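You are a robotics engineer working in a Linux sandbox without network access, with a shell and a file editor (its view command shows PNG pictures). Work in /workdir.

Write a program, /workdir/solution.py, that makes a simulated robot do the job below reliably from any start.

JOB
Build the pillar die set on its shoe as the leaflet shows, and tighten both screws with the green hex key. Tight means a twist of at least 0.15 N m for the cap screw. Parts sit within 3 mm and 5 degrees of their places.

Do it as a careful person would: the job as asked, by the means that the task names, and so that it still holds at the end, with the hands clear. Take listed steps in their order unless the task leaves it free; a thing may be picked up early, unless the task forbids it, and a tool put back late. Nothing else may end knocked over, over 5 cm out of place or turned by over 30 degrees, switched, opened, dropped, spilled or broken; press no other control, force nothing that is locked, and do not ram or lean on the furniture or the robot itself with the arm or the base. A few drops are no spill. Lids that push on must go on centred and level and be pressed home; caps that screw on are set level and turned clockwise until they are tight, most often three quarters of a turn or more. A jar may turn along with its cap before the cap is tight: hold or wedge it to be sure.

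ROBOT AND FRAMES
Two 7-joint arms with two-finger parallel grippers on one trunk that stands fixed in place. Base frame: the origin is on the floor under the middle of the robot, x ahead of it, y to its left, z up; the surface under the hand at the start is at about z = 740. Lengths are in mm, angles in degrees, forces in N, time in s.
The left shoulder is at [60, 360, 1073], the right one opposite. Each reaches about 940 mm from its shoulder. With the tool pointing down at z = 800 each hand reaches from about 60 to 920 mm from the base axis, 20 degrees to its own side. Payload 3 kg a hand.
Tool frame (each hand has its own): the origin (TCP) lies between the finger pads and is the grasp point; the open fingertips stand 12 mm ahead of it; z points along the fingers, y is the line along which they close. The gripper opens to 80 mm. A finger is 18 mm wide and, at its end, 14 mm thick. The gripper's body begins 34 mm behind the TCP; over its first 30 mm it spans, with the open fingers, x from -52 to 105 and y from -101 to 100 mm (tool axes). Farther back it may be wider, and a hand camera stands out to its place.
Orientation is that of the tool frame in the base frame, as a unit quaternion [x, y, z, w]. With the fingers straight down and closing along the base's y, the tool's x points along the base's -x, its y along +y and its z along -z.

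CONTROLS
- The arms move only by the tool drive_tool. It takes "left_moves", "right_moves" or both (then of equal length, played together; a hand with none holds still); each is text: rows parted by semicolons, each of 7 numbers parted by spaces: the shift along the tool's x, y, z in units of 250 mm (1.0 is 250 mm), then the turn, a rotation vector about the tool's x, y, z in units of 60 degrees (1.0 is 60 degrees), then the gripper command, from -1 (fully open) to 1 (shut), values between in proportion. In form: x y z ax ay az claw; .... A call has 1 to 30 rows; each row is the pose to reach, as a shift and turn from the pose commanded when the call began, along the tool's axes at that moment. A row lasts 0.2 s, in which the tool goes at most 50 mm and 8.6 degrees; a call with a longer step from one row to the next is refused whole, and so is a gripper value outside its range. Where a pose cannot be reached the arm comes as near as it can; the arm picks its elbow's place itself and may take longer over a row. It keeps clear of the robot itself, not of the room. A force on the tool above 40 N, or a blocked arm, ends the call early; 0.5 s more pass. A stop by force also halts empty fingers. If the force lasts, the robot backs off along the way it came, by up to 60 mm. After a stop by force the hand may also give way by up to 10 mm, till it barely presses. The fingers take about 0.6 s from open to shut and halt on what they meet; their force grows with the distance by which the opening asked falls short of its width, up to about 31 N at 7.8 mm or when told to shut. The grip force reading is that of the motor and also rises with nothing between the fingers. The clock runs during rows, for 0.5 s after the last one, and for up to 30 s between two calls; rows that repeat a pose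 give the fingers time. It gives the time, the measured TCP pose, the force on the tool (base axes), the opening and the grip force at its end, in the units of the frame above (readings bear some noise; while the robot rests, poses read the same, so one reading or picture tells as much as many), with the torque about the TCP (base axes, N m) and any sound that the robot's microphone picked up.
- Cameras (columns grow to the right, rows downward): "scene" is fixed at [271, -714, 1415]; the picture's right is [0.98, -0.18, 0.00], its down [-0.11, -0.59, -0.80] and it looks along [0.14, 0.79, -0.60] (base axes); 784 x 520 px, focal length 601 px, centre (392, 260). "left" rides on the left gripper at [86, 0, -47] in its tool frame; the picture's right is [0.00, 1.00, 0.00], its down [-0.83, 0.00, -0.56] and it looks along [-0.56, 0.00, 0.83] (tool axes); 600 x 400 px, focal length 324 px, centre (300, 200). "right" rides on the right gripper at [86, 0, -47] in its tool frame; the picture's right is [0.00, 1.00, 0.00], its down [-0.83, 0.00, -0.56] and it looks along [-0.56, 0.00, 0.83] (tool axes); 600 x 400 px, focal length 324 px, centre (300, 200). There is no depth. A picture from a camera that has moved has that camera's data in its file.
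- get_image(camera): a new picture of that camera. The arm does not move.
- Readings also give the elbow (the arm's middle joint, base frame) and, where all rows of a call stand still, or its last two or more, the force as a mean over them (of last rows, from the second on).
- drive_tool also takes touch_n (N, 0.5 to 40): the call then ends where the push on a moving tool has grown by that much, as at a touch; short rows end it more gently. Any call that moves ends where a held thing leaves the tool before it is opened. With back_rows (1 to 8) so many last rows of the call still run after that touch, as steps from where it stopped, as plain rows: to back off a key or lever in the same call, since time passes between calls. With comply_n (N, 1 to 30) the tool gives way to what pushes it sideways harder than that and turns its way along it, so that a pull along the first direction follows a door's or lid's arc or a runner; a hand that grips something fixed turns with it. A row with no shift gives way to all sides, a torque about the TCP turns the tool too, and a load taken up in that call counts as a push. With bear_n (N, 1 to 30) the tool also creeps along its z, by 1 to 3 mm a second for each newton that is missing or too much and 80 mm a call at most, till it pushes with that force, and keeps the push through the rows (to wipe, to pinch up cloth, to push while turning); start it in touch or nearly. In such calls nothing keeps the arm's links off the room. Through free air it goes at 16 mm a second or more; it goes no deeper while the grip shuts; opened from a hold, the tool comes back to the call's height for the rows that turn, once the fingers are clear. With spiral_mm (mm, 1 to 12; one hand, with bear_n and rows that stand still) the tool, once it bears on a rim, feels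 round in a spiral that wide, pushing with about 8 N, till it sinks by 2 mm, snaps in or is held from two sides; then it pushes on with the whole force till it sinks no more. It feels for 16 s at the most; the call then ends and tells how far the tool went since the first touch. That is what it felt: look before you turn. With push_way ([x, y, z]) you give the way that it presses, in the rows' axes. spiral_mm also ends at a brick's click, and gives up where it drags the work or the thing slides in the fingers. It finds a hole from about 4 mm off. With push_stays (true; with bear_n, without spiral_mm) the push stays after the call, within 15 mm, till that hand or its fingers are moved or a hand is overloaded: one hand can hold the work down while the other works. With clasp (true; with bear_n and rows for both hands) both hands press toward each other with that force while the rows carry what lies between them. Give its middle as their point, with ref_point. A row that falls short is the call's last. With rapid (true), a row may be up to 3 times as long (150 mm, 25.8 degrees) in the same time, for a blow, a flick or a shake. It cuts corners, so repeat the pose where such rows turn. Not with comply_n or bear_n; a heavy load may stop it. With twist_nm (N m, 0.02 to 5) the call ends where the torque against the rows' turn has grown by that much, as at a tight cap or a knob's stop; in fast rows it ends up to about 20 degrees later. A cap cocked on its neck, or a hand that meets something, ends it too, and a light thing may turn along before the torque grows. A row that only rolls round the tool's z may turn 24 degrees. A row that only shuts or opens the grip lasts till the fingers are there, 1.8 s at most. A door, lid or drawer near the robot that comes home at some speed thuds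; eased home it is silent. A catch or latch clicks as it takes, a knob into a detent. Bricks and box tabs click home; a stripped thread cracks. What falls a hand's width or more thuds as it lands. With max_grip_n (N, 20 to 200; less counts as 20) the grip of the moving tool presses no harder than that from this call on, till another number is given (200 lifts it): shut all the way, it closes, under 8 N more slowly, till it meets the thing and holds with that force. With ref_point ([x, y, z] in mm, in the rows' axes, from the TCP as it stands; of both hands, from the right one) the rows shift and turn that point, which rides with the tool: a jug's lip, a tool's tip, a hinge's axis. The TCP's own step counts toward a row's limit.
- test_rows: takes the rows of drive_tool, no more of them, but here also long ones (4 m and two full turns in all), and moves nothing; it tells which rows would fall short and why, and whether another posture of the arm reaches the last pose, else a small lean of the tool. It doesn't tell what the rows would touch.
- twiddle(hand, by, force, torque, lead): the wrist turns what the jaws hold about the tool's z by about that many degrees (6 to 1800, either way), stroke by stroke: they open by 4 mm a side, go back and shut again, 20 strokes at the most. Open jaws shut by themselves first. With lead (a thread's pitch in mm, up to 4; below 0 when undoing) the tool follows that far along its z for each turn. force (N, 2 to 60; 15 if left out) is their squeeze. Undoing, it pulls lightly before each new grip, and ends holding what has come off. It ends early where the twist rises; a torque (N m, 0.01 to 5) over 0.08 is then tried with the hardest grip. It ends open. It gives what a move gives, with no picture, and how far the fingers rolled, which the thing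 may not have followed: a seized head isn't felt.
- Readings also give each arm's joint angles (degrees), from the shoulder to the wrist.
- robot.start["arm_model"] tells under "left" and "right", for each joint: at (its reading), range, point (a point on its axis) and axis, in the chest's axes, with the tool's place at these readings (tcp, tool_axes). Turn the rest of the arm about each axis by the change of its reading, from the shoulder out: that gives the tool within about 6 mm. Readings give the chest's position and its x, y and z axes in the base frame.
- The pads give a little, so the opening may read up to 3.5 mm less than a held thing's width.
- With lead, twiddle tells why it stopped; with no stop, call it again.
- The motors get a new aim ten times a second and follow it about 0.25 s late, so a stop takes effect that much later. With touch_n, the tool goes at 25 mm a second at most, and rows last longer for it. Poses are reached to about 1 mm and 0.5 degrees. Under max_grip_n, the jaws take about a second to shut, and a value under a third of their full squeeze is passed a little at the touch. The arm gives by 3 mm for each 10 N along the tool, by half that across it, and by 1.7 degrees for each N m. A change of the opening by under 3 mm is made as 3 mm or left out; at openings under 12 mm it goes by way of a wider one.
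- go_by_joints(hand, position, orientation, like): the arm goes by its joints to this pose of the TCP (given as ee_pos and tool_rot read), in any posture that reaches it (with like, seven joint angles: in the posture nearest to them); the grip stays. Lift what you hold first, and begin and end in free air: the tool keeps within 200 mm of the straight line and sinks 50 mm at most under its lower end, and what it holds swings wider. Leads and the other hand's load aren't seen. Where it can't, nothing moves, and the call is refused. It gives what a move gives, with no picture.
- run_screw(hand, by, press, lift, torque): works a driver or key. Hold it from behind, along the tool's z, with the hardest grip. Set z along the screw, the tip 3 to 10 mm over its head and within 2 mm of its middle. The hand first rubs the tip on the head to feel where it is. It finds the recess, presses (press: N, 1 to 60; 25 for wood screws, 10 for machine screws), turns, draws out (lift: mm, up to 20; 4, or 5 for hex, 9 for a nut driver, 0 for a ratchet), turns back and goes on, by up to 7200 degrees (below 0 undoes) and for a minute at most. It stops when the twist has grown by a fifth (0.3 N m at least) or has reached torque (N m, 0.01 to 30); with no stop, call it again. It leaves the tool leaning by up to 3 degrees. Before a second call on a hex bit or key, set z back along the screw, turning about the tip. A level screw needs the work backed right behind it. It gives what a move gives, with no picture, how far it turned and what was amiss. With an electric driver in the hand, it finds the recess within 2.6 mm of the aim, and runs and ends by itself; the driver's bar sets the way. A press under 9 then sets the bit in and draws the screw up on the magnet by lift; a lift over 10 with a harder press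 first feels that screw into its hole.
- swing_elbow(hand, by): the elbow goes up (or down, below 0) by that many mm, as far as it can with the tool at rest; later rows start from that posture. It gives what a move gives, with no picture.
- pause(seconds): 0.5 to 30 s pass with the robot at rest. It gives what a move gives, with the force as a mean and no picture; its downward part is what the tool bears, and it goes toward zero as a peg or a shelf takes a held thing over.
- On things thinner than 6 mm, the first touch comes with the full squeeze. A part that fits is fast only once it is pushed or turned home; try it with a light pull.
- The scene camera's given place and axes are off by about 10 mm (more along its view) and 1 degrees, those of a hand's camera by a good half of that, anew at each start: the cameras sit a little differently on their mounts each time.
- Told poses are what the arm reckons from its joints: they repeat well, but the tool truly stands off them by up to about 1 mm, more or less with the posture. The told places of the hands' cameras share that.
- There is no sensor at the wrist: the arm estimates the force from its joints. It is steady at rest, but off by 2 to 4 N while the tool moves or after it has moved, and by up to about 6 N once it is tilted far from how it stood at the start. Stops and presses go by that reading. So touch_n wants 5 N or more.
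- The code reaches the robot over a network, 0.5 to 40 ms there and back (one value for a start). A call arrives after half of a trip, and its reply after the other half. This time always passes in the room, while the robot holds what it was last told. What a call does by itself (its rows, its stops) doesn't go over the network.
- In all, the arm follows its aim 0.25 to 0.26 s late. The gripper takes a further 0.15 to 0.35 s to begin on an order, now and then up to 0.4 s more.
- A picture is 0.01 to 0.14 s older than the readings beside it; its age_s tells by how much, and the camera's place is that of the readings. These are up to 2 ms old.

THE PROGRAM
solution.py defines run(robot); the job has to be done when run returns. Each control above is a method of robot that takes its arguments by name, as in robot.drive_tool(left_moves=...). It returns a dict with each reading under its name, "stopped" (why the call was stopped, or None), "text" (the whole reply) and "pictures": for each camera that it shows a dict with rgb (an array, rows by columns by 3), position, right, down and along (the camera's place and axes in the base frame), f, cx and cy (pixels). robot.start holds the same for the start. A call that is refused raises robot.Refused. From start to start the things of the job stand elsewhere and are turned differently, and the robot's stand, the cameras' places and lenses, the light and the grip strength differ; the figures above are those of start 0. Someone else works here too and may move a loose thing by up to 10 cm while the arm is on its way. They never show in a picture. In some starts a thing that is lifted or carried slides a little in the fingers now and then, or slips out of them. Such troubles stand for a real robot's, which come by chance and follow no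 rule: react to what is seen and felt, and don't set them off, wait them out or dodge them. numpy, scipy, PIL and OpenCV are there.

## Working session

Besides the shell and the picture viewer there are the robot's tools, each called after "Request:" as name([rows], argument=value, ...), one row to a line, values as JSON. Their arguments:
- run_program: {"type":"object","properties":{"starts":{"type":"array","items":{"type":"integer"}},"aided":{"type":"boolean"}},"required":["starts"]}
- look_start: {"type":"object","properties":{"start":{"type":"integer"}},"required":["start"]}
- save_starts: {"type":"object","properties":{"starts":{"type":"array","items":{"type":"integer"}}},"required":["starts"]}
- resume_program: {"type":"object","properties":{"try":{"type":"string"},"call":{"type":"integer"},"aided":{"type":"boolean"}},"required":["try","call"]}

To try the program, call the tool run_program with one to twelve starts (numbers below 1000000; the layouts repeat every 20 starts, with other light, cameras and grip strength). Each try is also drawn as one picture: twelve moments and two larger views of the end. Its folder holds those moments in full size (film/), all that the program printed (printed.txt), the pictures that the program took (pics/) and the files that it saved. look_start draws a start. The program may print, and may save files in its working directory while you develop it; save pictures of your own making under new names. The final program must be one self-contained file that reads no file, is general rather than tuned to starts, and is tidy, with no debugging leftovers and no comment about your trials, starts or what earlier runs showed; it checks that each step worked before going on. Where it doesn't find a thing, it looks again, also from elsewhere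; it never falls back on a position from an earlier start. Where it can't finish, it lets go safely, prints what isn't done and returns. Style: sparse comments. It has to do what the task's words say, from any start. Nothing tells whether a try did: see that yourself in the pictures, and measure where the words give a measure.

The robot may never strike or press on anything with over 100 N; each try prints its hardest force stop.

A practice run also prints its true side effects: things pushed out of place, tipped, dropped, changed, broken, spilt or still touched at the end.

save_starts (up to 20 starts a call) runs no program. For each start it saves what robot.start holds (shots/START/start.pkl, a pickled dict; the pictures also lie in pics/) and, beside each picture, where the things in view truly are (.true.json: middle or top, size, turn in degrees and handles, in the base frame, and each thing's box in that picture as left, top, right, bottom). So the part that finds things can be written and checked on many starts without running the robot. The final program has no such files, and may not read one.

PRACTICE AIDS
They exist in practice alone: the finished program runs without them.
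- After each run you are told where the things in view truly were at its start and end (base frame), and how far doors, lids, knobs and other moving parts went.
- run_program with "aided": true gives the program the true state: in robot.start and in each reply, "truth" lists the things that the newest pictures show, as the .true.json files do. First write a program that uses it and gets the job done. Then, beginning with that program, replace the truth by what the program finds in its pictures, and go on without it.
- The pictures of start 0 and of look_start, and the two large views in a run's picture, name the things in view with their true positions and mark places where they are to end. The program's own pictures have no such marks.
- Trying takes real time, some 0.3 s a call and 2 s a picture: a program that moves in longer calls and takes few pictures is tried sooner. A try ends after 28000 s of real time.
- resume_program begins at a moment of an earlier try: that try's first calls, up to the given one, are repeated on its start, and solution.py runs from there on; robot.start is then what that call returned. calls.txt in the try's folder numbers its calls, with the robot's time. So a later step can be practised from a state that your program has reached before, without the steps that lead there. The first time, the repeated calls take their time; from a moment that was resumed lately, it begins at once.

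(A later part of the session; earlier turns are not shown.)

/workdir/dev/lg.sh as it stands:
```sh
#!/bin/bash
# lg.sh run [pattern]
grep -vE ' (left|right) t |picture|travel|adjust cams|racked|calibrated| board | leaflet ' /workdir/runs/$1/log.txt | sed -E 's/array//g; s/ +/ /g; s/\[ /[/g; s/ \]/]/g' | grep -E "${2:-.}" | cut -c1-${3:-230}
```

```bash
cd /workdir/dev && cat src/60_run.py && cat hooks.py && cat build.py
```

```text
# ---------------------------------------------------------------- the job

class Job:
    def __init__(self, robot):
        self.cell = Cell(robot)
        self.scene = Scene(self.cell)
        self.steps = leaflet_steps()
        self.fitter = Fitter(self.cell, self.scene)
        self.driver = Screwdriver(self.fitter)

    def carry_out(self):
        if not RESUME:  # dev
            self.scene.set_up()  # dev
        self.scene.set_up()  # final
        for step in self.steps:
            if step.part:  # dev
                continue  # dev
            checkpoint(self, str(step))  # dev
            self.fitter.build(step)
        checkpoint(self, 'built')  # dev
        self.driver.tighten(*self.steps[-2:])
        checkpoint(self, 'tight')  # dev
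        self.fitter.square_up(self.steps[-3])

    def undone(self):
        missing = [f'fitting the {step}' for step in self.steps if step.part is None or not step.part.fitted]
        missing += [f'tightening the {step}' for step in self.steps if step.kind is SCREW and not step.tight]
        return missing + ['putting the hex key back'] * (self.scene.key.last is not None and not self.driver.key_is_home())


def run(robot):
    job = Job(robot)
    job = started(robot)  # dev
    setbacks = Trouble, Lost, robot.Refused
    try:
        job.carry_out()
    except setbacks as setback:
        note(_tb.format_exc())  # dev
        print(f'Stopped: {setback}.')
        with contextlib.suppress(*setbacks):
            job.fitter.recover()
    with contextlib.suppress(*setbacks):
        job.cell.withdraw()
    print('Not done: ' + ', '.join(job.undone()) + '.' if job.undone() else 'The die set is built and both screws are tight.')
import pickle as _pickle, time as _time, traceback as _tb, base64 as _b64, zlib as _zlib
np.set_printoptions(precision=2, suppress=True, linewidth=300, legacy='1.25')
_LOG = None
_VIEWS = []
_T0 = _time.time()
_CALLS = [0]
def note(*a):
    global _LOG
    if OFFLINE:
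        if VERBOSE: print(*a)
        return
    if _LOG is None: _LOG = open('log.txt', 'a', buffering=1)
    print('%6.1f c%d' % (_time.time() - _T0, _CALLS[0]), *a, file=_LOG)
def keep(view, picture):
    view.index = len(_VIEWS); _VIEWS.append(0)
    note('picture', view.index, view.arm.side)
    if not OFFLINE:
        with open('views.pkl', 'ab') as f:
            _pickle.dump(dict(index=view.index, side=view.arm.side, picture={**picture, 'rgb': cv2.imencode('.png', np.asarray(picture['rgb'], 'u1'))[1]}, told=view.told, bench=view.arm.bench, lens=view.arm.lens, gain=view.arm.gain, width=view.arm.width, screens=[T for _, T in view.screens]), f)
def _shapes():
    return {**{k.name: k.shape for k in SITES}, 'shoe': SHOE, 'board': BOARD, 'racks': RACKS, 'nest': NEST, 'leaflet': LEAFLET}
def sketch(views, bodies):
    if OFFLINE: return
    names = {id(s): n for n, s in _shapes().items()}
    with open('sketch.pkl', 'ab') as f:
        _pickle.dump(([(v.index, v.camera) for v in views], [(names[id(s)], T) for s, T in bodies]), f)
def dump(name, obj):
    if not OFFLINE: _pickle.dump(obj, open(name, 'wb'))
def show(pl):
    if pl is None: return 'none'
    t=lambda T:'%3.0f/%4.0f'%(angle(T[:3,2],-Z)*np.sign(T[2,0]+1e-6),heading(-T[:3,0]))
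    return '%4.1f %s g%.1f w%2.0f pick %.1f %s o%2.0f place %.1f %s %s t%.0f'%(pl.cost,pl.arm.side[0],pl.grip.cost,pl.grip.width,pl.pick.cost,t(pl.pick.tool),pl.pick.opening,pl.place.cost,t(pl.place.tool),pl.place.part[:3,3].round().astype(int),angle(pl.place.part[:3,2],Z))
class _Counted:
    def __init__(s, robot, start=None):
        s._r = robot; s.Refused = robot.Refused; s.start = start or robot.start
    def __getattr__(s, n):
        f = getattr(s._r, n)
        def call(**k):
            _CALLS[0] += 1
            if not OFFLINE and _time.time() - _T0 > LIMIT: note('ABORT'); raise SystemError('real time limit')
            return f(**k)
        return call
def _plain(o): return {k: v for k, v in vars(o).items() if k not in ('robot', 'linkage', 'kind', 'load', 'guide', 'part', 'cell', 'scene', 'steps', 'parts', 'leaflet', 'fitter', 'driver', 'key')}
def checkpoint(job, label=''):
    if OFFLINE: return
    start = dict(job.cell.robot.start); start['pictures'] = {k: {**p, 'rgb': None} for k, p in start['pictures'].items()}
    P = job.scene.parts
    st = dict(start=start, calls=_CALLS[0], views=len(_VIEWS), arms=[_plain(a) for a in job.cell.arms], parts=[_plain(p) for p in P], scene=_plain(job.scene), job=_plain(job),
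              leaflet=[T for _, T in job.scene.leaflet], steps=[P.index(s.part) if s.part else None for s in job.steps], tight=[s.tight for s in job.steps], socket=[s.socket for s in job.steps])
    dump('state_%04d.pkl' % _CALLS[0], st); note('CHECKPOINT', _CALLS[0], label)
def restored(robot, st):
    job = Job(_Counted(robot, st['start'])); _CALLS[0] = st['calls']; _VIEWS.extend([0] * st['views'])
    for o, d in [*zip(job.cell.arms, st['arms']), *zip(job.scene.parts, st['parts']), (job.scene, st['scene']), (job, st['job'])]: vars(o).update(d)
    for p in job.scene.parts:
        if p.last is not None and p.last.ndim == 1: p.last = pose(p.last)
    job.scene.leaflet = [(LEAFLET, T) for T in st['leaflet']]
    for s, k in zip(job.steps, st['steps']): s.part = None if k is None else job.scene.parts[k]
    for s, k in zip(job.steps, st.get('tight', ())): s.tight = k
    for s, k in zip(job.steps, st.get('socket', ())): s.socket = k
    job.scene.update()
    return job
OFFLINE = False
VERBOSE = False
RESUME = None
UPTO = 99
LIMIT = 5400
def started(robot):
    return restored(robot, _pickle.loads(_zlib.decompress(_b64.b64decode(RESUME)))) if RESUME else Job(_Counted(robot))
import glob,sys,os,re,base64,zlib
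d=os.path.dirname(os.path.abspath(__file__))
files=sorted(glob.glob(d+'/src/*.py'))
src='\n\n\n'.join(open(f).read().strip('\n') for f in files)+'\n'
if len(sys.argv)>1 and sys.argv[1]=='final':
    src=''.join(l for l in src.splitlines(True) if not l.rstrip().endswith('# dev')).replace('  # final','')
    src=re.sub(r'\n\n\n(    def )',r'\n\n\1',src)
    src=re.sub(r'except (Trouble) as trouble:',r'except \1:',src)
else:
    src=''.join(l for l in src.splitlines(True) if not l.rstrip().endswith('# final'))
    src+='\n\n'+open(d+'/hooks.py').read()
    for extra in sys.argv[1:]:
        if extra.endswith('.pkl'): src+='\nRESUME = %r\n'%base64.b64encode(zlib.compress(open(extra,'rb').read())).decode()
        elif '=' in extra: src+='\n'+extra+'\n'
        else: src+='\n\n'+open(extra).read()
compile(src,'solution.py','exec')
open(d+'/../solution.py','w').write(src)
print(src.count('\n'),'lines')
```

```bash
cd /workdir/dev && cat src/52_screws.py
```

```text
# ---------------------------------------------------------------- the screws

PITCH, ENGAGED, MOST_PROUD = 1.25, 2.3, 5.8
SOCKET_PLAY, WRIST_FROM, WRIST_TO = 6, -201, 107
KEY_GRIP = Grip(shifted(ACROSS, 42 * Z), 16, 0)


class Screwdriver:
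    """Works the hex key: stroke by stroke, lifting it out of the screw's head to turn the wrist back."""

    def __init__(self, fitter):
        self.fitter, self.cell, self.scene = fitter, fitter.cell, fitter.scene
        self.key = self.scene.key
        self.plan = self.arm = None
        self.snug, self.error = 0, np.zeros(3)

    @property
    def tip(self):
        return apply(self.key.in_hand, KEY.bottom * Z)

    def key_is_home(self):
        return self.key.pose is not None and np.less(misfit(KEY, self.key.pose, RACK_SEATS[KEY][0]), (6, 22)).all()

    def put_back(self):
        """Stands the key in its holder, from the hand or from wherever it has got to."""
        if self.arm and self.arm.load:
            try:
                self.fitter.insert(HOLDER, self.key, self.plan)
            except Trouble as trouble:
                note('TROUBLE', trouble)  # dev
                self.fitter.recover()
        self.scene.loose_ones(KEY)
        if not self.key_is_home():
            self.fitter.build(HOLDER)

    def take(self, wary):
        places = np.array([shifted(turn(Z, yaw), [*SHOE_AT, 180]) for yaw in range(0, 360, 30)])
        plan = plan_move(self.cell, self.scene.relief(self.key), alike(KEY, self.key.pose), [KEY_GRIP], places, np.zeros(len(places)), 20)
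        if plan is None:
            raise Lost('there is no room to take the hex key')
        note('PLAN key', show(plan))  # dev
        self.arm, self.plan = plan.arm, Plan(0, plan.arm, KEY_GRIP, place=plan.pick)
        self.cell.make_way(self.arm)
        self.fitter.take(self.key, plan, wary)
        self.snug = self.arm.width

    def above(self, screw, height, yaw):
        T = turn(Z, yaw) @ DOWN
        return shifted(T, apply(screw.pose, SCREW.top * Z) + height * Z - apply(T, self.tip) - self.error)

    def depth(self, screw):
        return (apply(screw.pose, SCREW.top * Z) - apply(self.arm.tool, self.tip) - self.error)[2]

    def proud(self, step):
        plate, = self.scene.guides(step)
        return step.part.pose[2, 3] - plate.pose[2, 3] + 11.8

    def arrive(self, screw):
        """Comes over the screw across the plate, where the key shows against a light ground."""
        T = self.above(screw, 30, 0)
        self.cell.travel(self.arm, T, self.cell.posture(self.arm, T, moving=0.2)[0])

    def gauge_key(self, before, after):
        """Measures how the key sits in the fingers. It stands still in both views, while the ground behind it changes."""
        arm, twin = self.arm, copy.copy(before)
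        twin.camera, twin.screens = after.camera, after.screens
        prior = stiffness([2, 0.8, 2], [1, 3, 1], arm.tool)
        T = fit(KEY.shape, arm.tool @ self.key.in_hand, [twin, after], prior, reaches=(8, 6, 4, 3, 2, 2))[0]
        note('   key', round(support(KEY.shape, T, [twin, after]), 2), apply(inv(arm.tool) @ T, KEY.bottom * Z), after.index, round(angle(T[:3, 2], -arm.tool[:3, 2]), 1))  # dev
        seen = support(KEY.shape, T, [twin, after]) > 0.45
        if seen:
            self.key.in_hand = inv(arm.tool) @ T
        if not seen or angle(T[:3, 2], -arm.tool[:3, 2]) > 3 or abs(self.tip[0]) > 6:
            raise Trouble('the hex key has slid in the fingers')

    def wind_back(self, step):
        """Unwinds the wrist to suit the socket's heading. Views before and after tell where the tip and the screw are."""
        arm, key, screw = self.arm, self.key, step.part
        before = arm.view([(KEY.shape, arm.tool @ key.in_hand)])
        room = arm.joints[6] - WRIST_FROM + 3
        arm.roll((room + heading(arm.tool[:3, 0]) - step.socket) % 60 - room, 23, self.tip)
        after = arm.view()
        self.gauge_key(before, after)
        after.screens.append((KEY.shape, arm.tool @ key.in_hand))
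        z = screw.pose[2, 3] + np.clip(self.proud(step), -0.3, MOST_PROUD) - self.proud(step)
        screw.pose = way_in(self.scene, replace(step, guide=TOP_PLATE), z)
        self.scene.refit([before, after], sinking=screw)
        self.scene.verify(*self.scene.guides(step), [before, after])
        self.error = apply(after.camera @ inv(arm.lens), self.tip) - apply(arm.tool, self.tip)

    def enter(self, screw, feel):
        """Tries the tip in the screw's head at several headings; tells whether it went in."""
        arm, yaw = self.arm, heading(-self.arm.tool[:3, 0])
        for twist in (0, 30, 45, 15):
            if twist:
                arm.shift(3 * Z, 3)
            arm.move(self.above(screw, 2.5, yaw - twist), 10)
            arm.move(self.above(screw, -4.5, yaw - twist), 1.2, touch_n=7)
            self.say('down %d' % twist, screw)  # dev
            if self.depth(screw) < -2:
                screw.pose = shifted(screw.pose, min(-self.depth(screw), 2.5) * Z)
            if self.depth(screw) < ENGAGED and feel and twist == 15:
                arm.feel_for_hole(8, 2)
                self.say('felt', screw)  # dev
            if self.depth(screw) >= ENGAGED:
                return True
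        return False

    def pried(self):
        return max(self.arm.width - self.snug, 0)

    def ease(self, degrees):
        """Rolls back into the socket's play, and further where the key has pried the jaws apart."""
        self.arm.roll(-degrees - 3 * self.pried(), 3, self.tip)

    def stops_again(self, screw):
        self.ease(7)
        stopped = self.arm.roll(min(24, WRIST_TO + 6 - self.arm.joints[6]), 2, self.tip, bear_n=7, twist_nm=0.3)
        self.say('proof', screw)  # dev
        return (bool(stopped) or self.pried() > 0.25) and self.depth(screw) >= ENGAGED

    def stroke(self, step, to_the_end):
        """Turns as far as the wrist goes, slowly where the head nears the plate; tells whether the screw came tight."""
        arm, screw, start = self.arm, step.part, self.arm.joints[6]
        free = np.clip((self.proud(step) - 0.8) * 360 / PITCH, 0, WRIST_TO - start)
        stopped = free > 30 and arm.roll(free, 23, self.tip, bear_n=6, twist_nm=0.5)
        self.say('fast', screw)  # dev
        if to_the_end and not stopped and WRIST_TO - arm.joints[6] > 30:
            stopped = arm.roll(min(WRIST_TO - arm.joints[6], 246), 8.4, self.tip, bear_n=7, twist_nm=0.35)
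            self.say('slow', screw)  # dev
        screw.pose = shifted(screw.pose, -Z * PITCH * (arm.joints[6] - start) / 360)
        tight = bool(stopped) and self.stops_again(screw)
        step.socket = heading(arm.tool[:3, 0]) + SOCKET_PLAY + 3 * self.pried()
        self.ease(7 if stopped else 3)
        return tight

    def lift_out(self):
        """Draws the key out of the head; tells whether it came freely. One that sticks and lifts the top is rolled back."""
        arm, freely = self.arm, True
        for rise in (7, 5):
            arm.shift(rise * Z, 3)
            for _ in range(4):
                if arm.force[2] < -4:
                    note('STUCK', arm.force)  # dev
                    arm.roll(-4, 1, self.tip)
                    freely = False
        arm.shift(22 * Z, 22)
        return freely

    def say(self, what, screw):  # dev
        arm = self.arm  # dev
        note('   S', what, 'tip', apply(arm.tool, self.tip), 'depth', round(self.depth(screw), 2), 'F', arm.force, 'M', arm.torque, 'yaw', round(heading(arm.tool[:3, 0]), 1), 'q7', arm.joints[6], 'w', arm.width, [l for l in arm.said.splitlines() if not l.startswith(('left', 'right', 'chest', 't:'))])  # dev

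    def drive(self, step, leave):
        """Runs the screw in until it stands leave mm proud; with 0, until it is tight."""
        screw, misses, held_fast = step.part, 0, False
        if step.tight or leave and self.proud(step) < leave:
            return
        self.arrive(screw)
        for _ in range(16):
            self.wind_back(step)
            note('SCREW', step, screw.pose[:3, 3], 'proud', round(self.proud(step), 2), 'error', self.error, [(p.pose[:3, 3], round(heading(p.pose[:3, 0]), 1)) for p in self.scene.parts if p.kind in (TOP_PLATE, SHANK_PLATE)])  # dev
            step.tight = held_fast and self.proud(step) < 1
            if step.tight or leave and self.proud(step) < leave:
                return
            entered = self.enter(screw, misses > 1)
            held_fast = entered and self.stroke(step, not leave)
            held_fast &= self.lift_out()
            misses = 0 if entered else misses + 1
            if misses > 3:
                break
            if misses:
                step.socket += 7.5
                self.arrive(screw)
        raise Trouble(f'the {step} does not tighten')

    def tighten(self, one, other):
        """Starts one screw so that the plate can't swing, then tightens the other, then the first."""
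        try:
            for attempt in range(7):
                try:
                    self.put_back()
                    self.take(attempt < 2)
                    for step, leave in ((one, 3.3), (other, 0), (one, 0)):
                        self.drive(step, leave)
                    return
                except Trouble as trouble:
                    note('TROUBLE', trouble)  # dev
                    with contextlib.suppress(Trouble):
                        if self.arm and self.arm.load:
                            self.lift_out()
                        else:
                            self.fitter.recover()
        finally:
            self.put_back()
```

```bash
cd /workdir/dev && sed -i 's/^    job = Job(robot)$/    job = Job(robot)  # final/' src/60_run.py && python3 build.py ../runs/019_start115/state_0569.pkl
```

```text
2342 lines
```

Request:
resume_program(try="019_start115", call=569)

```text
start 115: the program ran to its end; ended at 1151 s after 231 calls; force stops 0; side effects: none; picture: runs/023_start115/film.png
truly, at the start (base frame, mm): guide pillar middle [607.0, 222.0, 809.0], turned -90.0 degrees; dowel middle [607.0, 137.0, 775.0], turned -90.0 degrees; urethane spring middle [548.0, 129.0, 777.0], turned 26.0 degrees; guide bush middle [406.0, 243.0, 767.0], turned 50.0 degrees; guide pillar middle [607.0, 177.0, 809.0], turned -90.0 degrees; dowel middle [607.0, 103.0, 775.0], turned -90.0 degrees; urethane spring middle [419.0, 93.0, 777.0], turned -16.0 degrees; guide bush middle [443.0, 162.0, 767.0], turned -98.0 degrees; die plate middle [494.0, 258.0, 756.0], turned -34.0 degrees; die button middle [387.0, -6.0, 762.0], turned -95.0 degrees; stripper bridge middle [359.0, -181.0, 752.0], turned 98.0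 degrees; blue top plate middle [597.0, -40.0, 759.0], turned -90.0 degrees; headed punch middle [642.0, -239.0, 762.0], turned -96.0 degrees; shank plate middle [458.0, -250.0, 771.0], turned -149.0 degrees; cap screw middle [526.0, -156.0, 757.0], turned 158.0 degrees; cap screw middle [403.0, -57.0, 757.0], turned 75.0 degrees
truly, at the end (base frame, mm): guide pillar middle [479.0, -104.0, 811.0], turned -149.0 degrees; urethane spring middle [479.0, -104.0, 799.0], turned 51.0 degrees; guide bush middle [479.0, -103.0, 839.0], turned -83.0 degrees; guide pillar middle [480.0, 25.0, 811.0], turned 149.0 degrees; urethane spring middle [481.0, 25.0, 799.0], turned -70.0 degrees; guide bush middle [480.0, 25.0, 839.0], turned 112.0 degrees; die plate middle [480.0, -39.0, 780.0], turned -90.0 degrees; stripper bridge middle [480.0, -40.0, 795.0], turned 90.0 degrees; blue top plate middle [479.0, -39.0, 837.0], turned -90.0 degrees; shank plate middle [480.0, -40.0, 863.0], turned -90.0 degrees; cap screw middle [479.0, -66.0, 852.0], turned -103.0 degrees; cap screw middle [480.0, -12.0, 852.0], turned 42.0 degrees; green hex key middle [610.0, -303.0, 818.0], turned 0.0 degrees; pillar die set leaflet middle [809.0, -123.0, 873.0], turned -82.0 degrees; die shoe middle [480.0, -40.0, 763.0], turned -90.0 degrees; pillar set board middle [505.0, -40.0, 763.0], turned -90.0 degrees
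The die set is built and both screws are tight.
```

```bash
cd /workdir/dev && ./lg.sh 023_start115 ' S |key|SCREW|STUCK|SQUARE|TROUBLE' 190 | head -150
```

```text
 0.8 c569 PLAN key 0.4 r g0.0 w16 pick 0.1 1/ 180 o30 place 0.3 0/ 120 [-25 0 180] t0
 7.3 c574 sighted hex key 0.52 [-1.01 0.13 -0.73 -0.28 1.08 0.61] 106
 14.3 c578 gripped hex key want 16 got 15.7 off [-0.47 -0.1 0.09]
 33.3 c586 key 0.66 [1.12 0.5 92.71] 108 0.7
 33.9 c586 SCREW cap screw on the left [-23.98 27.33 104.76] proud 5.13 error [0.14 -0.43 0.04] [(([-24.18, 0.58, 85.26]), -0.4), (([-24.15, -0.07, 111.43]), -0.4)]
 45.4 c588 S down 0 tip [-24.33 27.09 114.74] depth 3.98 F [-3.2 -0.29 2.8] M 0.19 yaw 59.8 q7 -195.0 w 15.7 []
 87.6 c589 S fast tip [-23.36 27.27 113.55] depth 5.18 F [-1.69 3.11 5.1] M 0.11 yaw 117.6 q7 103.3 w 15.7 []
 118.5 c598 key 0.67 [1.27 -0.12 92.72] 110 0.3
 119.1 c598 SCREW cap screw on the left [-23.97 27.67 103.66] proud 4.02 error [-0.06 -0.2 0.07] [(([-24.15, 0.74, 85.24]), -0.4), (([-24.02, -0.1 , 111.45]), -0.4)]
 130.2 c600 S down 0 tip [-24.49 27.35 113.43] depth 4.16 F [-2.8 1.41 1.2] M 0.05 yaw 63.8 q7 -200.2 w 15.7 []
 175.8 c601 S fast tip [-23.98 27.42 112.53] depth 5.06 F [-3.09 0.21 5.1] M -0.08 yaw 116.6 q7 104.0 w 15.7 []
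 200.7 c610 key 0.71 [0.99 -0.3 92.75] 112 0.6
 201.3 c610 SCREW cap screw on the left [-23.89 27.74 102.52] proud 2.86 error [0.09 -0.03 0.31] [(([-24.11, 0.82, 85.21]), -0.5), (([-23.89, -0.05, 111.46]), -0.5)]
 219.7 c616 key 0.72 [0.86 -0.23 92.54] 114 0.2
 220.2 c616 SCREW cap screw on the right [-24.44 -26.26 104.82] proud 5.16 error [-0.25 -0.3 -0.4] [(([-24.24, 0.62, 85.22]), -0.4), (([-24.05, -0.27, 111.46]), -0.5)]
 229.8 c618 S down 0 tip [-25.11 -26.2 118.54] depth 0.69 F [-0.3 -0.3 2.1] M 0.08 yaw -0.2 q7 -143.4 w 15.7 ["stopped in row 6 (right hand): the force on the tool changed by as much as was 
 242.8 c621 S down 30 tip [-23.61 -25.86 119.55] depth -0.32 F [-1.79 2.5 1.] M 0.13 yaw -30.2 q7 -113.1 w 15.7 ["stopped in row 4 (right hand): the force on the tool changed by as much as w
 257.5 c624 S down 45 tip [-24.48 -25.58 118.64] depth 0.59 F [-2.9 0.4 -0.4] M 0.13 yaw -45.4 q7 -97.9 w 15.7 ["stopped in row 7 (right hand): the force on the tool changed by as much as wa
 272.6 c627 S down 15 tip [-24.63 -25.5 114.84] depth 4.38 F [-3.7 0.11 1.2] M 0.03 yaw -15.2 q7 -128.0 w 15.7 []
 310.1 c628 S fast tip [-24.41 -26.65 114.04] depth 5.19 F [-1.39 0.71 6.6] M 0.06 yaw 109.6 q7 106.3 w 15.7 []
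 337.2 c637 key 0.74 [0.63 -0.61 92.68] 116 0.6
 337.7 c637 SCREW cap screw on the right [-24.37 -26.32 103.86] proud 4.16 error [0.07 -0.33 -0.01] [(([-24.13, 0.48, 85.2]), -0.5), (([-24.02, 0.08, 111.5]), -0.5)]
 352.2 c639 S down 0 tip [-25.02 -26.67 113.6] depth 4.27 F [-1.99 2.51 4.2] M 0.03 yaw 55.6 q7 -199.4 w 15.7 []
 392.7 c640 S fast tip [-24.58 -26.75 112.71] depth 5.17 F [-1.99 0.31 4.9] M 0.02 yaw 108.9 q7 107.0 w 15.7 []
 419.2 c649 key 0.71 [0.21 -0.79 92.64] 118 0.5
 419.6 c649 SCREW cap screw on the right [-24.38 -26.47 102.53] proud 2.78 error [-0.1 -0.33 0.09] [(([-24.14, 0.51, 85.19]), -0.5), (([-24.03, 0.12, 111.54]), -0.5)]
 433.0 c651 S down 0 tip [-25.09 -26.36 112.85] depth 3.58 F [-2.2 1. 2.8] M 0.01 yaw 54.7 q7 -198.8 w 15.7 []
 475.2 c652 S fast tip [-24.57 -26.76 111.55] depth 4.88 F [-1.3 -1.3 1.9] M 0.09 yaw 108.5 q7 107.2 w 15.7 []
 502.5 c661 key 0.72 [-0.1 -0.85 92.54] 120 0.5
 503.1 c661 SCREW cap screw on the right [-24.45 -26.41 101.44] proud 1.68 error [-0.27 -0.25 0.18] [(([-24.17, 0.59, 85.18]), -0.5), (([-24.07, 0.2 , 111.56]), -0.5)]
 515.6 c663 S down 0 tip [-25.18 -26.64 111.74] depth 3.51 F [-1.7 1.1 1.7] M 0.17 yaw 54.4 q7 -199.0 w 15.7 []
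 556.2 c664 S fast tip [-24.14 -26.91 110.84] depth 4.42 F [0.01 1.5 3.5] M -0.02 yaw 160.8 q7 54.5 w 15.7 []
 572.4 c665 S slow tip [-24.67 -26.94 110.65] depth 4.61 F [-1.69 1.5 4.2] M -0.07 yaw 108.5 q7 106.5 w 15.7 []
 600.4 c674 key 0.73 [-0.24 -0.52 92.48] 122 0.3
 600.8 c674 SCREW cap screw on the right [-24.54 -26.41 100.37] proud 0.6 error [-0.35 -0.38 0.06] [(([-24.17, 0.61, 85.18]), -0.5), (([-24.08, 0.22, 111.57]), -0.4)]
 617.9 c676 S down 0 tip [-24.94 -26.62 110.6] depth 3.71 F [-3.19 1.51 2.2] M 0.28 yaw 54.8 q7 -199.5 w 15.7 []
 617.9 c676 S fast tip [-24.94 -26.62 110.6] depth 3.71 F [-3.19 1.51 2.2] M 0.28 yaw 54.8 q7 -199.5 w 15.7 []
 685.8 c677 S slow tip [-23.97 -26.8 109.6] depth 4.71 F [-3.39 0.21 7.] M -0.09 yaw 168.7 q7 46.2 w 15.7 []
 719.6 c686 key 0.72 [-0.3 -0.47 92.33] 124 0.3
 720.0 c686 SCREW cap screw on the right [-24.23 -26.15 99.92] proud 0.18 error [-0.07 -0.42 0.06] [(([-24.09, 0.86, 85.22]), -0.5), (([-24.02, 0.17, 111.54]), -0.4)]
 734.8 c688 S down 0 tip [-24.81 -26.36 109.86] depth 4.0 F [-3.9 0.91 0.3] M 0.21 yaw 54.4 q7 -199.0 w 15.7 []
 734.8 c688 S fast tip [-24.81 -26.36 109.86] depth 4.0 F [-3.9 0.91 0.3] M 0.21 yaw 54.4 q7 -199.0 w 15.7 []
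 782.3 c689 S slow tip [-24.05 -24.37 109.65] depth 4.21 F [-2.2 1.3 -2.1] M 0.41 yaw -60.9 q7 -83.6 w 17.2 ['stopped in row 15 (right hand): the torque grew by the amount asked; the command
 807.5 c691 S proof tip [-23.84 -25.47 109.25] depth 4.21 F [-2.3 0.2 1.3] M 0.08 yaw -54.6 q7 -90.0 w 15.8 ['stopped in row 4 (right hand): the torque grew by the amount asked; the commande
 835.6 c700 key 0.77 [-0.98 0.6 91.48] 126 0.9
 835.9 c700 SCREW cap screw on the right [-25.36 -26.19 100.05] proud 0.29 error [-0.08 -0.36 -0.12] [(([-24.81, 0.81, 85.26]), -2.2), (([-24.5 , 0.05, 111.56]), -1.9)]
 859.7 c706 key 0.7 [-0.89 0.51 91.5] 128 0.8
 860.1 c706 SCREW cap screw on the left [-23.71 27.89 102.55] proud 2.8 error [-0.03 -0.43 0.31] [(([-24.77, 1.04, 85.25]), -2.3), (([-24.72, 0.36, 111.55]), -2.3)]
 874.6 c708 S down 0 tip [-23.3 27.75 112.96] depth 3.29 F [-1.1 -0.3 2.8] M -0.02 yaw 62.5 q7 -197.2 w 15.7 []
 917.2 c709 S fast tip [-22.65 27.74 111.45] depth 4.79 F [-3.39 -0.39 6.1] M -0.08 yaw 118.6 q7 102.2 w 15.7 []
 943.6 c718 key 0.75 [-0.73 -0.63 91.5] 130 0.6
 944.1 c718 SCREW cap screw on the left [-23.84 28.14 101.59] proud 1.87 error [-0.53 0.05 -0.04] [(([-24.9 , 1.18, 85.29]), -2.2), (([-24.71, 0.46, 111.52]), -2.3)]
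 958.8 c720 S down 0 tip [-23.47 28.34 111.75] depth 3.88 F [-4.4 0.21 3.31] M 0.15 yaw 4.6 q7 -141.8 w 15.7 []
 996.8 c721 S fast tip [-23.49 27.12 110.45] depth 5.18 F [-2.1 -0.9 2.4] M 0.03 yaw 115.3 q7 104.9 w 15.7 []
1030.8 c730 key 0.7 [-0.28 -0.87 91.46] 132 0.6
1031.2 c730 SCREW cap screw on the left [-23.76 28.16 100.68] proud 0.94 error [-0.18 -0.41 0.23] [(([-24.84, 1.29, 85.26]), -2.3), (([-24.65, 0.43, 111.53]), -2.2)]
1045.7 c732 S down 0 tip [-24.14 28.2 110.51] depth 3.94 F [-1.79 1.7 2.6] M 0.08 yaw 61.1 q7 -197.9 w 15.7 []
1057.5 c733 S fast tip [-23.73 28.72 110.5] depth 3.95 F [-3.09 2.51 6.6] M -0.02 yaw 19.5 q7 -157.4 w 15.7 []
1137.3 c734 S slow tip [-23.19 27.76 109.4] depth 5.05 F [-1.8 -1.39 5.8] M -0.01 yaw 133.2 q7 86.9 w 15.7 []
1165.7 c743 key 0.73 [-0.16 -1. 91.08] 134 0.8
1166.2 c743 SCREW cap screw on the left [-23.85 28.4 99.9] proud 0.2 error [-0.62 -0.14 0.18] [(([-24.94, 1.31, 85.31]), -2.2), (([-24.77, 0.57, 111.5]), -2.2)]
1181.7 c745 S down 0 tip [-23.86 28.07 109.97] depth 3.75 F [-3.3 1.31 0.7] M -0.01 yaw 19.2 q7 -156.9 w 15.7 []
1181.7 c745 S fast tip [-23.86 28.07 109.97] depth 3.75 F [-3.3 1.31 0.7] M -0.01 yaw 19.2 q7 -156.9 w 15.7 []
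1195.8 c746 S slow tip [-23.17 28.79 109.77] depth 3.95 F [-0.49 3. 1.7] M 0.01 yaw -25.7 q7 -112.6 w 15.7 ['stopped in row 7 (right hand): the torque grew by the amount asked; the commanded
1224.5 c748 S proof tip [-21.76 29.09 109.57] depth 4.0 F [-0.9 3.8 -1.1] M 0.08 yaw -29.4 q7 -109.0 w 15.7 ['stopped in row 7 (right hand): the torque grew by the amount asked; the commande
1250.8 c757 key 0.76 [-1.25 0.26 90.9] 136 1.1
1251.2 c757 SCREW cap screw on the left [-23.85 28.1 99.87] proud 0.16 error [-0.38 -0.29 0.11] [(([-25.02, 1.22, 85.32]), -2.4), (([-24.75, 0.5 , 111.5]), -2.3)]
1283.3 c767 lowered hex key to 66.5 aim 66.4 F [-2.3 0.1 1.4] off [-0.23 -0.29]
1315.5 c775 confirm hex key 0.65 [104.78 -264.12 66.25] lean [3.69 -1.02] yaw 89.8 profile [(66, 0.25), (67, 0.55), (67, 0.48), (67, 0.33), (66, 0.19)]
1316.0 c775 SQUARE (0.613164260521539, 2.4534784183195577) [(' plate', ([-25.09, 0.79, 85.33])), ('e bush', ([-23.23, 64.3 , 87.6])), ('e bush', ([-26.64, -63.68, 87.76])), (' screw', ([-23.
1381.4 c798 SQUARE (0.36031937742738407, 0.7604977931119737) [(' plate', ([-25.54, 0.27, 85.33])), ('e bush', ([-23.36, 64.04, 87.58])), ('e bush', ([-26.91, -64.53, 87.76])), (' screw', ([-
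```

```bash
cd /workdir/dev && cat src/00_head.py src/10_shapes.py src/12_bench.py src/14_kinds.py
```

```text
"""Builds the pillar die set on its shoe and tightens both cap screws with the hex key."""
import contextlib
import copy
import functools
import itertools
from dataclasses import dataclass, replace

import cv2
import numpy as np
from scipy.linalg import block_diag
from scipy.optimize import least_squares
from scipy.spatial import ConvexHull
from scipy.spatial.transform import Rotation

X, Y, Z = np.eye(3)


# ---------------------------------------------------------------- poses (4 x 4, mm and degrees)

def pose(p=(0, 0, 0), R=np.eye(3)):
    T = np.eye(4)
    T[:3, :3], T[:3, 3] = R, p
    return T


def turn(axis, degrees):
    return pose(R=Rotation.from_rotvec(unit(axis) * degrees, degrees=True).as_matrix())


def unit(v):
    v = np.asarray(v, float)
    return v / np.maximum(np.linalg.norm(v, axis=-1, keepdims=True), 1e-12)


def inv(T):
    return pose(-T[:3, :3].T @ T[:3, 3], T[:3, :3].T)


def apply(T, points):
    return np.asarray(points, float) @ T[:3, :3].T + T[:3, 3]


def shifted(T, d):
    return pose(T[:3, 3] + d, T[:3, :3])


def nudged(T, twist):
    """T shifted by twist[:3] and turned about its own origin by twist[3:] (radians, outer axes)."""
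    return pose(T[:3, 3] + twist[:3], Rotation.from_rotvec(twist[3:]).as_matrix() @ T[:3, :3])


def twist_between(A, B):
    return np.r_[B[:3, 3] - A[:3, 3], Rotation.from_matrix(B[:3, :3] @ A[:3, :3].T).as_rotvec()]


def gap(A, B):
    d = twist_between(A, B)
    return np.linalg.norm(d[:3]), np.degrees(np.linalg.norm(d[3:]))


def angle(a, b):
    return np.degrees(np.arccos(np.clip(unit(a) @ unit(b), -1, 1)))


def swing(a, b):
    """The smallest turn that takes direction a to direction b."""
    axis = np.cross(a, b)
    if np.linalg.norm(axis) < 1e-9:
        axis = np.cross(a, X if abs(unit(a)[0]) < 0.9 else Y)
    return turn(axis, angle(a, b))


def heading(v):
    return np.degrees(np.arctan2(v[1], v[0]))


def cross(a, b):
    return np.stack([a[..., 1] * b[..., 2] - a[..., 2] * b[..., 1], a[..., 2] * b[..., 0] - a[..., 0] * b[..., 2],
                     a[..., 0] * b[..., 1] - a[..., 1] * b[..., 0]], -1)


def dot(a, b):
    return np.einsum('...i,...i', a, b)


DOWN = turn(Y, 180)


# ---------------------------------------------------------------- shapes

@dataclass
class Solid:
    """A block, or an upright rod where round. Holes are (x, y, radius) and run along z."""
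    centre: np.ndarray
    half: np.ndarray
    round: bool
    colour: str
    holes: tuple
    bevel: float
    sink: float

    def distance(self, p):
        q = np.abs(p - self.centre)
        if self.round:
            a, b = np.hypot(q[..., 0], q[..., 1]) - self.half[0], q[..., 2] - self.half[2]
            return np.hypot(np.maximum(a, 0), np.maximum(b, 0)) + np.minimum(np.maximum(a, b), 0)
        q -= self.half
        return np.linalg.norm(np.maximum(q, 0), axis=-1) + np.minimum(q.max(-1), 0)

    def span(self, eye, rays, grow=0.0):
        """Where eye + t * ray enters and leaves the solid; it misses where enter > leave."""
        o, half = eye - self.centre, self.half + grow
        rays = np.where(np.abs(rays) < 1e-9, 1e-9, rays)
        a, b = (-half - o) / rays, (half - o) / rays
        enter, leave = np.minimum(a, b).max(-1), np.maximum(a, b).min(-1)
        if self.round:
            aa = rays[..., 0] ** 2 + rays[..., 1] ** 2
            mid = -(rays[..., 0] * o[..., 0] + rays[..., 1] * o[..., 1]) / aa
            square = mid ** 2 - (o[..., 0] ** 2 + o[..., 1] ** 2 - half[0] ** 2) / aa
            root = np.sqrt(np.maximum(square, 0))
            enter, leave = np.maximum(enter, mid - root), np.where(square > 0, np.minimum(leave, mid + root), -np.inf)
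        return enter, leave

    def edges(self, step):
        """Rows of point, tangent, the two face normals and the bevel (below 0 for a hole's rim)."""
        rows = []

        def ring(x, y, r, z, up, sign, bevel):
            a = np.linspace(0, 2 * np.pi, max(12, int(2 * np.pi * r / step)), endpoint=False)
            out = np.c_[np.cos(a), np.sin(a), 0 * a]
            rows.append(np.c_[r * out + [x, y, z], cross(Z, out), np.tile(up * Z, (len(a), 1)), sign * out, 0 * a + bevel])

        for up in (-1, 1):
            z = self.centre[2] + up * self.half[2]
            if self.round:
                ring(*self.centre[:2], self.half[0], z, up, 1, self.bevel)
            for x, y, r in self.holes:
                ring(x, y, r, z - up * self.sink, up, -1, -1)
        for k, s, t in itertools.product(range(0 if self.round else 3), (-1, 1), (-1, 1)):
            along, n1, n2 = np.eye(3)[k], s * np.eye(3)[k - 1], t * np.eye(3)[k - 2]
            n = max(2, int(2 * self.half[k] / step))
            offsets = ((np.arange(n) + 0.5) / n * 2 - 1) * max(self.half[k] - 1, 1)
            points = self.centre + (n1 + n2) * self.half + np.outer(offsets, along)
            rows.append(np.c_[points, np.tile(np.r_[along, n1, n2, self.bevel], (n, 1))])
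        return np.vstack(rows)

    def corners(self):
        if self.round:
            a = np.linspace(0, 2 * np.pi, 24, endpoint=False)
            return self.centre + self.half * np.vstack([np.c_[np.cos(a), np.sin(a), 0 * a + s] for s in (-1, 1)])
        return self.centre + self.half * np.array(list(itertools.product((-1, 1), repeat=3)))


def block(size_x, size_y, z0, z1, colour='', at=(0, 0), holes=(), bevel=0.5, sink=0.0):
    return Solid(np.array([*at, (z0 + z1) / 2]), np.array([size_x, size_y, z1 - z0]) / 2, False, colour, holes, bevel, sink)


def rod(diameter, z0, z1, colour='', at=(0, 0), bore=0, bevel=1.0, sink=0.0):
    holes = ((*at, bore / 2),) if bore else ()
    return Solid(np.array([*at, (z0 + z1) / 2]), np.array([diameter, diameter, z1 - z0]) / 2, True, colour, holes, bevel, sink)


class Shape:
    def __init__(self, *solids, step=2.0):
        self.solids, self.step = solids, step
        rows = [s.edges(step) for s in solids]
        for i, row in enumerate(rows):
            outside = row[:, :3] + np.where(row[:, 12:] < 0, 0.3 + solids[i].sink, 0.3) * row[:, 6:9] + 0.3 * row[:, 9:12]
            keep = np.ones(len(row), bool)
            for other in solids[:i] + solids[i + 1:]:
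                keep &= other.distance(outside) > 0
            rows[i] = row[keep]
        self.edges = np.vstack(rows)
        self.corners = np.vstack([s.corners() for s in solids])
        self.radius = np.linalg.norm(self.corners, axis=1).max()

    def distance(self, points):
        return np.min([s.distance(points) for s in self.solids], axis=0)

    def hides(self, eye, points, grow=-0.4):
        hidden = np.zeros(len(points), bool)
        for s in self.solids:
            enter, leave = s.span(eye, points - eye, grow if grow > 0 else min(grow, -0.45 * s.bevel))
            hidden |= (enter < leave) & (enter < 1) & (leave > 0)
        return hidden

    def outline(self, eye):
        """Edge points seen from eye, their tangents, outward normals and kinds (0 contour, 1 crease, 2 hole)."""
        P, T, n1, n2, bevel = np.split(self.edges, [3, 6, 9, 12], axis=1)
        view = unit(eye - P)
        f1, f2, hole = dot(n1, view), dot(n2, view), bevel[:, 0] < 0
        seen = np.where(hole, f1 > 0.25, (f1 > 0) | (f2 > 0))
        crease = (f1 > 0) & (f2 > 0)
        normal = unit(np.where(crease[:, None], n1 + n2, np.abs(f2)[:, None] * n1 + np.abs(f1)[:, None] * n2))
        normal[hole] = n2[hole]
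        P = P + np.maximum(bevel, 0) * (normal - n1 - n2)
        parts = [(P[seen], T[seen], normal[seen], np.where(hole, 2, crease.astype(int))[seen])]
        for s in self.solids:
            d = (eye - s.centre) * [1, 1, 0]
            reach, r = np.linalg.norm(d), s.half[0]
            if s.round and reach > 1.3 * r:
                n = max(2, int(2 * s.half[2] / self.step))
                heights = np.outer(((np.arange(n) + 0.5) / n * 2 - 1) * max(s.half[2] - s.bevel, 0.5), Z)
                for side in (-1, 1):
                    out = (d * r + side * cross(Z, d) * np.sqrt(reach ** 2 - r ** 2)) / reach ** 2
                    parts.append((s.centre + r * out + heights, np.tile(Z, (n, 1)), np.tile(out, (n, 1)), np.zeros(n, int)))
        P, T, normal, kind = (np.concatenate(c) for c in zip(*parts))
        seen = ~self.hides(eye, P + 2.0 * (kind == 2)[:, None] * unit(eye - P))
        return P[seen], T[seen], normal[seen], kind[seen]


def skin(shape, step):
    """Points that cover a shape's surface."""
    points = []
    for s in shape.solids:
        grid = np.stack(np.meshgrid(*[np.linspace(-1, 1, int(np.ceil(2 * h / step)) + 1) for h in s.half]), -1).reshape(-1, 3)
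        grid = grid[np.abs(grid).max(1) == 1]
        if s.round:
            grid[:, :2] = unit(grid[:, :2]) * np.abs(grid[:, :2]).max(1, keepdims=True)
        points.append(s.centre + grid * s.half)
    points = np.vstack(points)
    return points[shape.distance(points) > -0.01]
# ---------------------------------------------------------------- the bench and the gripper

# The bench frame lies in the middle of the board's top, x toward the racks.
TABLE, TABLE_HEIGHT = -12.0, 740.0
BOARD_HALF = np.array([130.0, 290.0])
SHOE_AT, SHOE_TOP = (-25.0, 0.0), 22.0
RACK_X, RACK_TOP = 102.0, 14.0
DOWEL_Y, PILLAR_Y, KEY_Y = 27.0, 64.0, -262.0


def pair(distance, radius):
    return (0, distance, radius), (0, -distance, radius)


BOARD = Shape(block(*2 * BOARD_HALF, TABLE, 0),
              block(30.5, 152, 0, RACK_TOP, at=(RACK_X, 205)),
              block(30.5, 168, 0, RACK_TOP, at=(RACK_X, -195),
                    holes=((RACK_X, -125, 6.1), (RACK_X, -167, 3.6), (RACK_X, -205, 3.6))),
              block(24, 24, RACK_TOP, 34.3, at=(RACK_X, KEY_Y)), step=4)
SHOE = Shape(block(91.6, 172, 0, SHOE_TOP, holes=((0, 0, 7.3), *pair(DOWEL_Y, 5.8), *pair(PILLAR_Y, 8.9))))
NEST = Shape(block(112, 116, 0, 9, at=SHOE_AT), block(64, 192, 0, 9, at=SHOE_AT))
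LANDMARK = Shape(*BOARD.solids, block(91.6, 172, 0, SHOE_TOP, at=SHOE_AT,
                                      holes=[(x + SHOE_AT[0], y, r) for x, y, r in SHOE.solids[0].holes]), step=4)
LEAFLET = Shape(block(6, 450, 8, 335, at=(3, 0)), step=100)

FINGER = Shape(block(18, 14, -8, 12, at=(0, 7)), block(20, 19, -16, -8, at=(0, 11.5)), block(21, 22, -34, -16, at=(0, 17)))
HAND = Shape(block(42, 203, -70, -34), block(62, 208, -112, -70), block(32, 32, -77, -45, at=(-36, 0)),
             block(60, 16, -108, -62, at=(50, 0)), block(26, 28, -85, -51, at=(87, 0)), block(13, 28, -80, -60, at=(106.5, 0)),
             rod(90, -280, -107))


def finger_poses(width):
    return pose([0, width / 2, 0]), shifted(turn(Z, 180), [0, -width / 2, 0])
# ---------------------------------------------------------------- the parts

class Kind:
    """A sort of part, centred on its origin with z up as it is fitted. Plates are long along y."""

    def __init__(self, name, colour, *solids, reversible=False):
        self.name, self.colour, self.reversible = name, colour, reversible
        self.shape = Shape(*solids, step=1.5 if max(s.half.max() for s in solids) < 30 else 2.5)
        self.round = all(s.round for s in solids)
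        self.skin = skin(self.shape, 7)
        self.bottom, self.top = self.shape.corners[:, 2].min(), self.shape.corners[:, 2].max()
        low, high = self.shape.corners.min(0), self.shape.corners.max(0)
        points = np.random.default_rng(0).uniform(low, high, (6000, 3))
        inside = np.array([s.distance(points) for s in solids])
        self.weight_at = points[inside.min(0) < 0].mean(0) * Z
        for row, s in zip(inside, solids):
            for x, y, r in s.holes:
                row[np.hypot(points[:, 0] - x, points[:, 1] - y) < r] = 1
        apart, chosen = np.where(inside.min(0) < -1, np.inf, 0), []
        for _ in range(48):
            chosen.append(apart.argmax())
            apart = np.minimum(apart, np.linalg.norm(points - points[chosen[-1]], axis=1))
        self.flesh = points[chosen]
        self.flesh_colours = np.array([solids[i].colour or colour for i in inside.argmin(0)[chosen]])
        self.rests = self.resting_turns()

    def resting_turns(self):
        faces, downs = ConvexHull(self.shape.corners).equations, []
        for face in faces:
            foot = self.weight_at - (face[:3] @ self.weight_at + face[3]) * face[:3]
            x, y, z = np.abs(face[:3]) * [1, 1, -1 if self.reversible or face[2] < 0 else 1]
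            down = np.array([np.hypot(x, y), 0, z] if self.round else [x, y, z])
            if (faces[:, :3] @ foot + faces[:, 3]).max() < 1e-6 and all(angle(down, d) > 8 for d in downs):
                downs.append(down)
        return [swing(down, -Z) for down in sorted(downs, key=lambda d: d[2])]

    def steady(self, rest):
        """Whether the part is worth putting down so: not on its head, and not on a slender end."""
        return rest[2, 2] > -0.3 and not (self.round and rest[2, 2] > 0.9 and self.shape.solids[-1].half[0] < 9)

    def symmetries(self, step=15):
        spins = [turn(Z, a) for a in range(0, 360, step if self.round else 180)]
        return np.array(spins + [turn(Y, 180) @ S for S in spins if self.reversible])

    def tidy(self, T):
        """The same placement, with a reversible part's z upward and a round part's y level."""
        T = T @ turn(Y, 180) if self.reversible and T[2, 2] < 0 else T
        if self.round:
            T = shifted(turn(Z, heading(T[:3, 2])) @ turn(Y, angle(T[:3, 2], Z)), T[:3, 3])
        return T


DOWEL = Kind('dowel', 'steel', rod(9.8, -22.5, 22.5), reversible=True)
PILLAR = Kind('guide pillar', 'steel', rod(15.8, -56, 56, bevel=1.5), reversible=True)
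DIE_PLATE = Kind('die plate', 'black', block(51.4, 77.4, -6, 6, holes=((0, 0, 12), *pair(DOWEL_Y, 6))), reversible=True)
BUTTON = Kind('die button', 'steel', rod(21.3, -10, 10, bore=12.2, sink=0.6), reversible=True)
BRIDGE = Kind('stripper bridge', 'yellow', block(28, 76, 2.2, 9, holes=((0, 0, 6.3), *pair(DOWEL_Y, 5.2)), sink=0.8),
              *[rod(19.5, -9, 2.2, at=(0, y), bore=10.4, sink=0.8) for y in (-DOWEL_Y, DOWEL_Y)])
SPRING = Kind('spring', 'red', rod(29.7, -25, 25, bore=16.9, bevel=1.7, sink=1.4), reversible=True)
BUSH = Kind('guide bush', 'bronze', rod(30.2, -15, -10, bore=16.9, sink=0.8), rod(23.4, -10, 15, bore=16.9, bevel=1.8, sink=0.8))
TOP_PLATE = Kind('blue top plate', 'blue', block(51.7, 167.7, -7, 7, holes=((0, 0, 6.6), *pair(DOWEL_Y, 4.35), *pair(PILLAR_Y, 12.9))),
                 reversible=True)
PUNCH = Kind('punch', 'gold', rod(17.5, 14, 22.5, 'steel'), rod(11.5, -22.5, 14))
SHANK_PLATE = Kind('shank plate', 'black', block(29.5, 75.6, -19, -5, holes=pair(DOWEL_Y, 4.9)), rod(19.8, -5, 19, 'steel', bevel=2))
SCREW = Kind('cap screw', 'black', rod(12.7, 6, 14, bore=6.8), rod(7.2, -14, 6, bevel=1.9))
KEY = Kind('hex key', 'green', block(16, 70, 34.3, 50.5, bevel=3.6), rod(13.8, 21, 34.3), rod(6.4, -50.5, 21, 'black', bevel=0.3))


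@dataclass(eq=False)
class Part:
    kind: Kind
    pose: np.ndarray = None
    fitted: bool = False
    in_hand: np.ndarray = None
    last: np.ndarray = None
    sought: bool = False
    missed: bool = False
```

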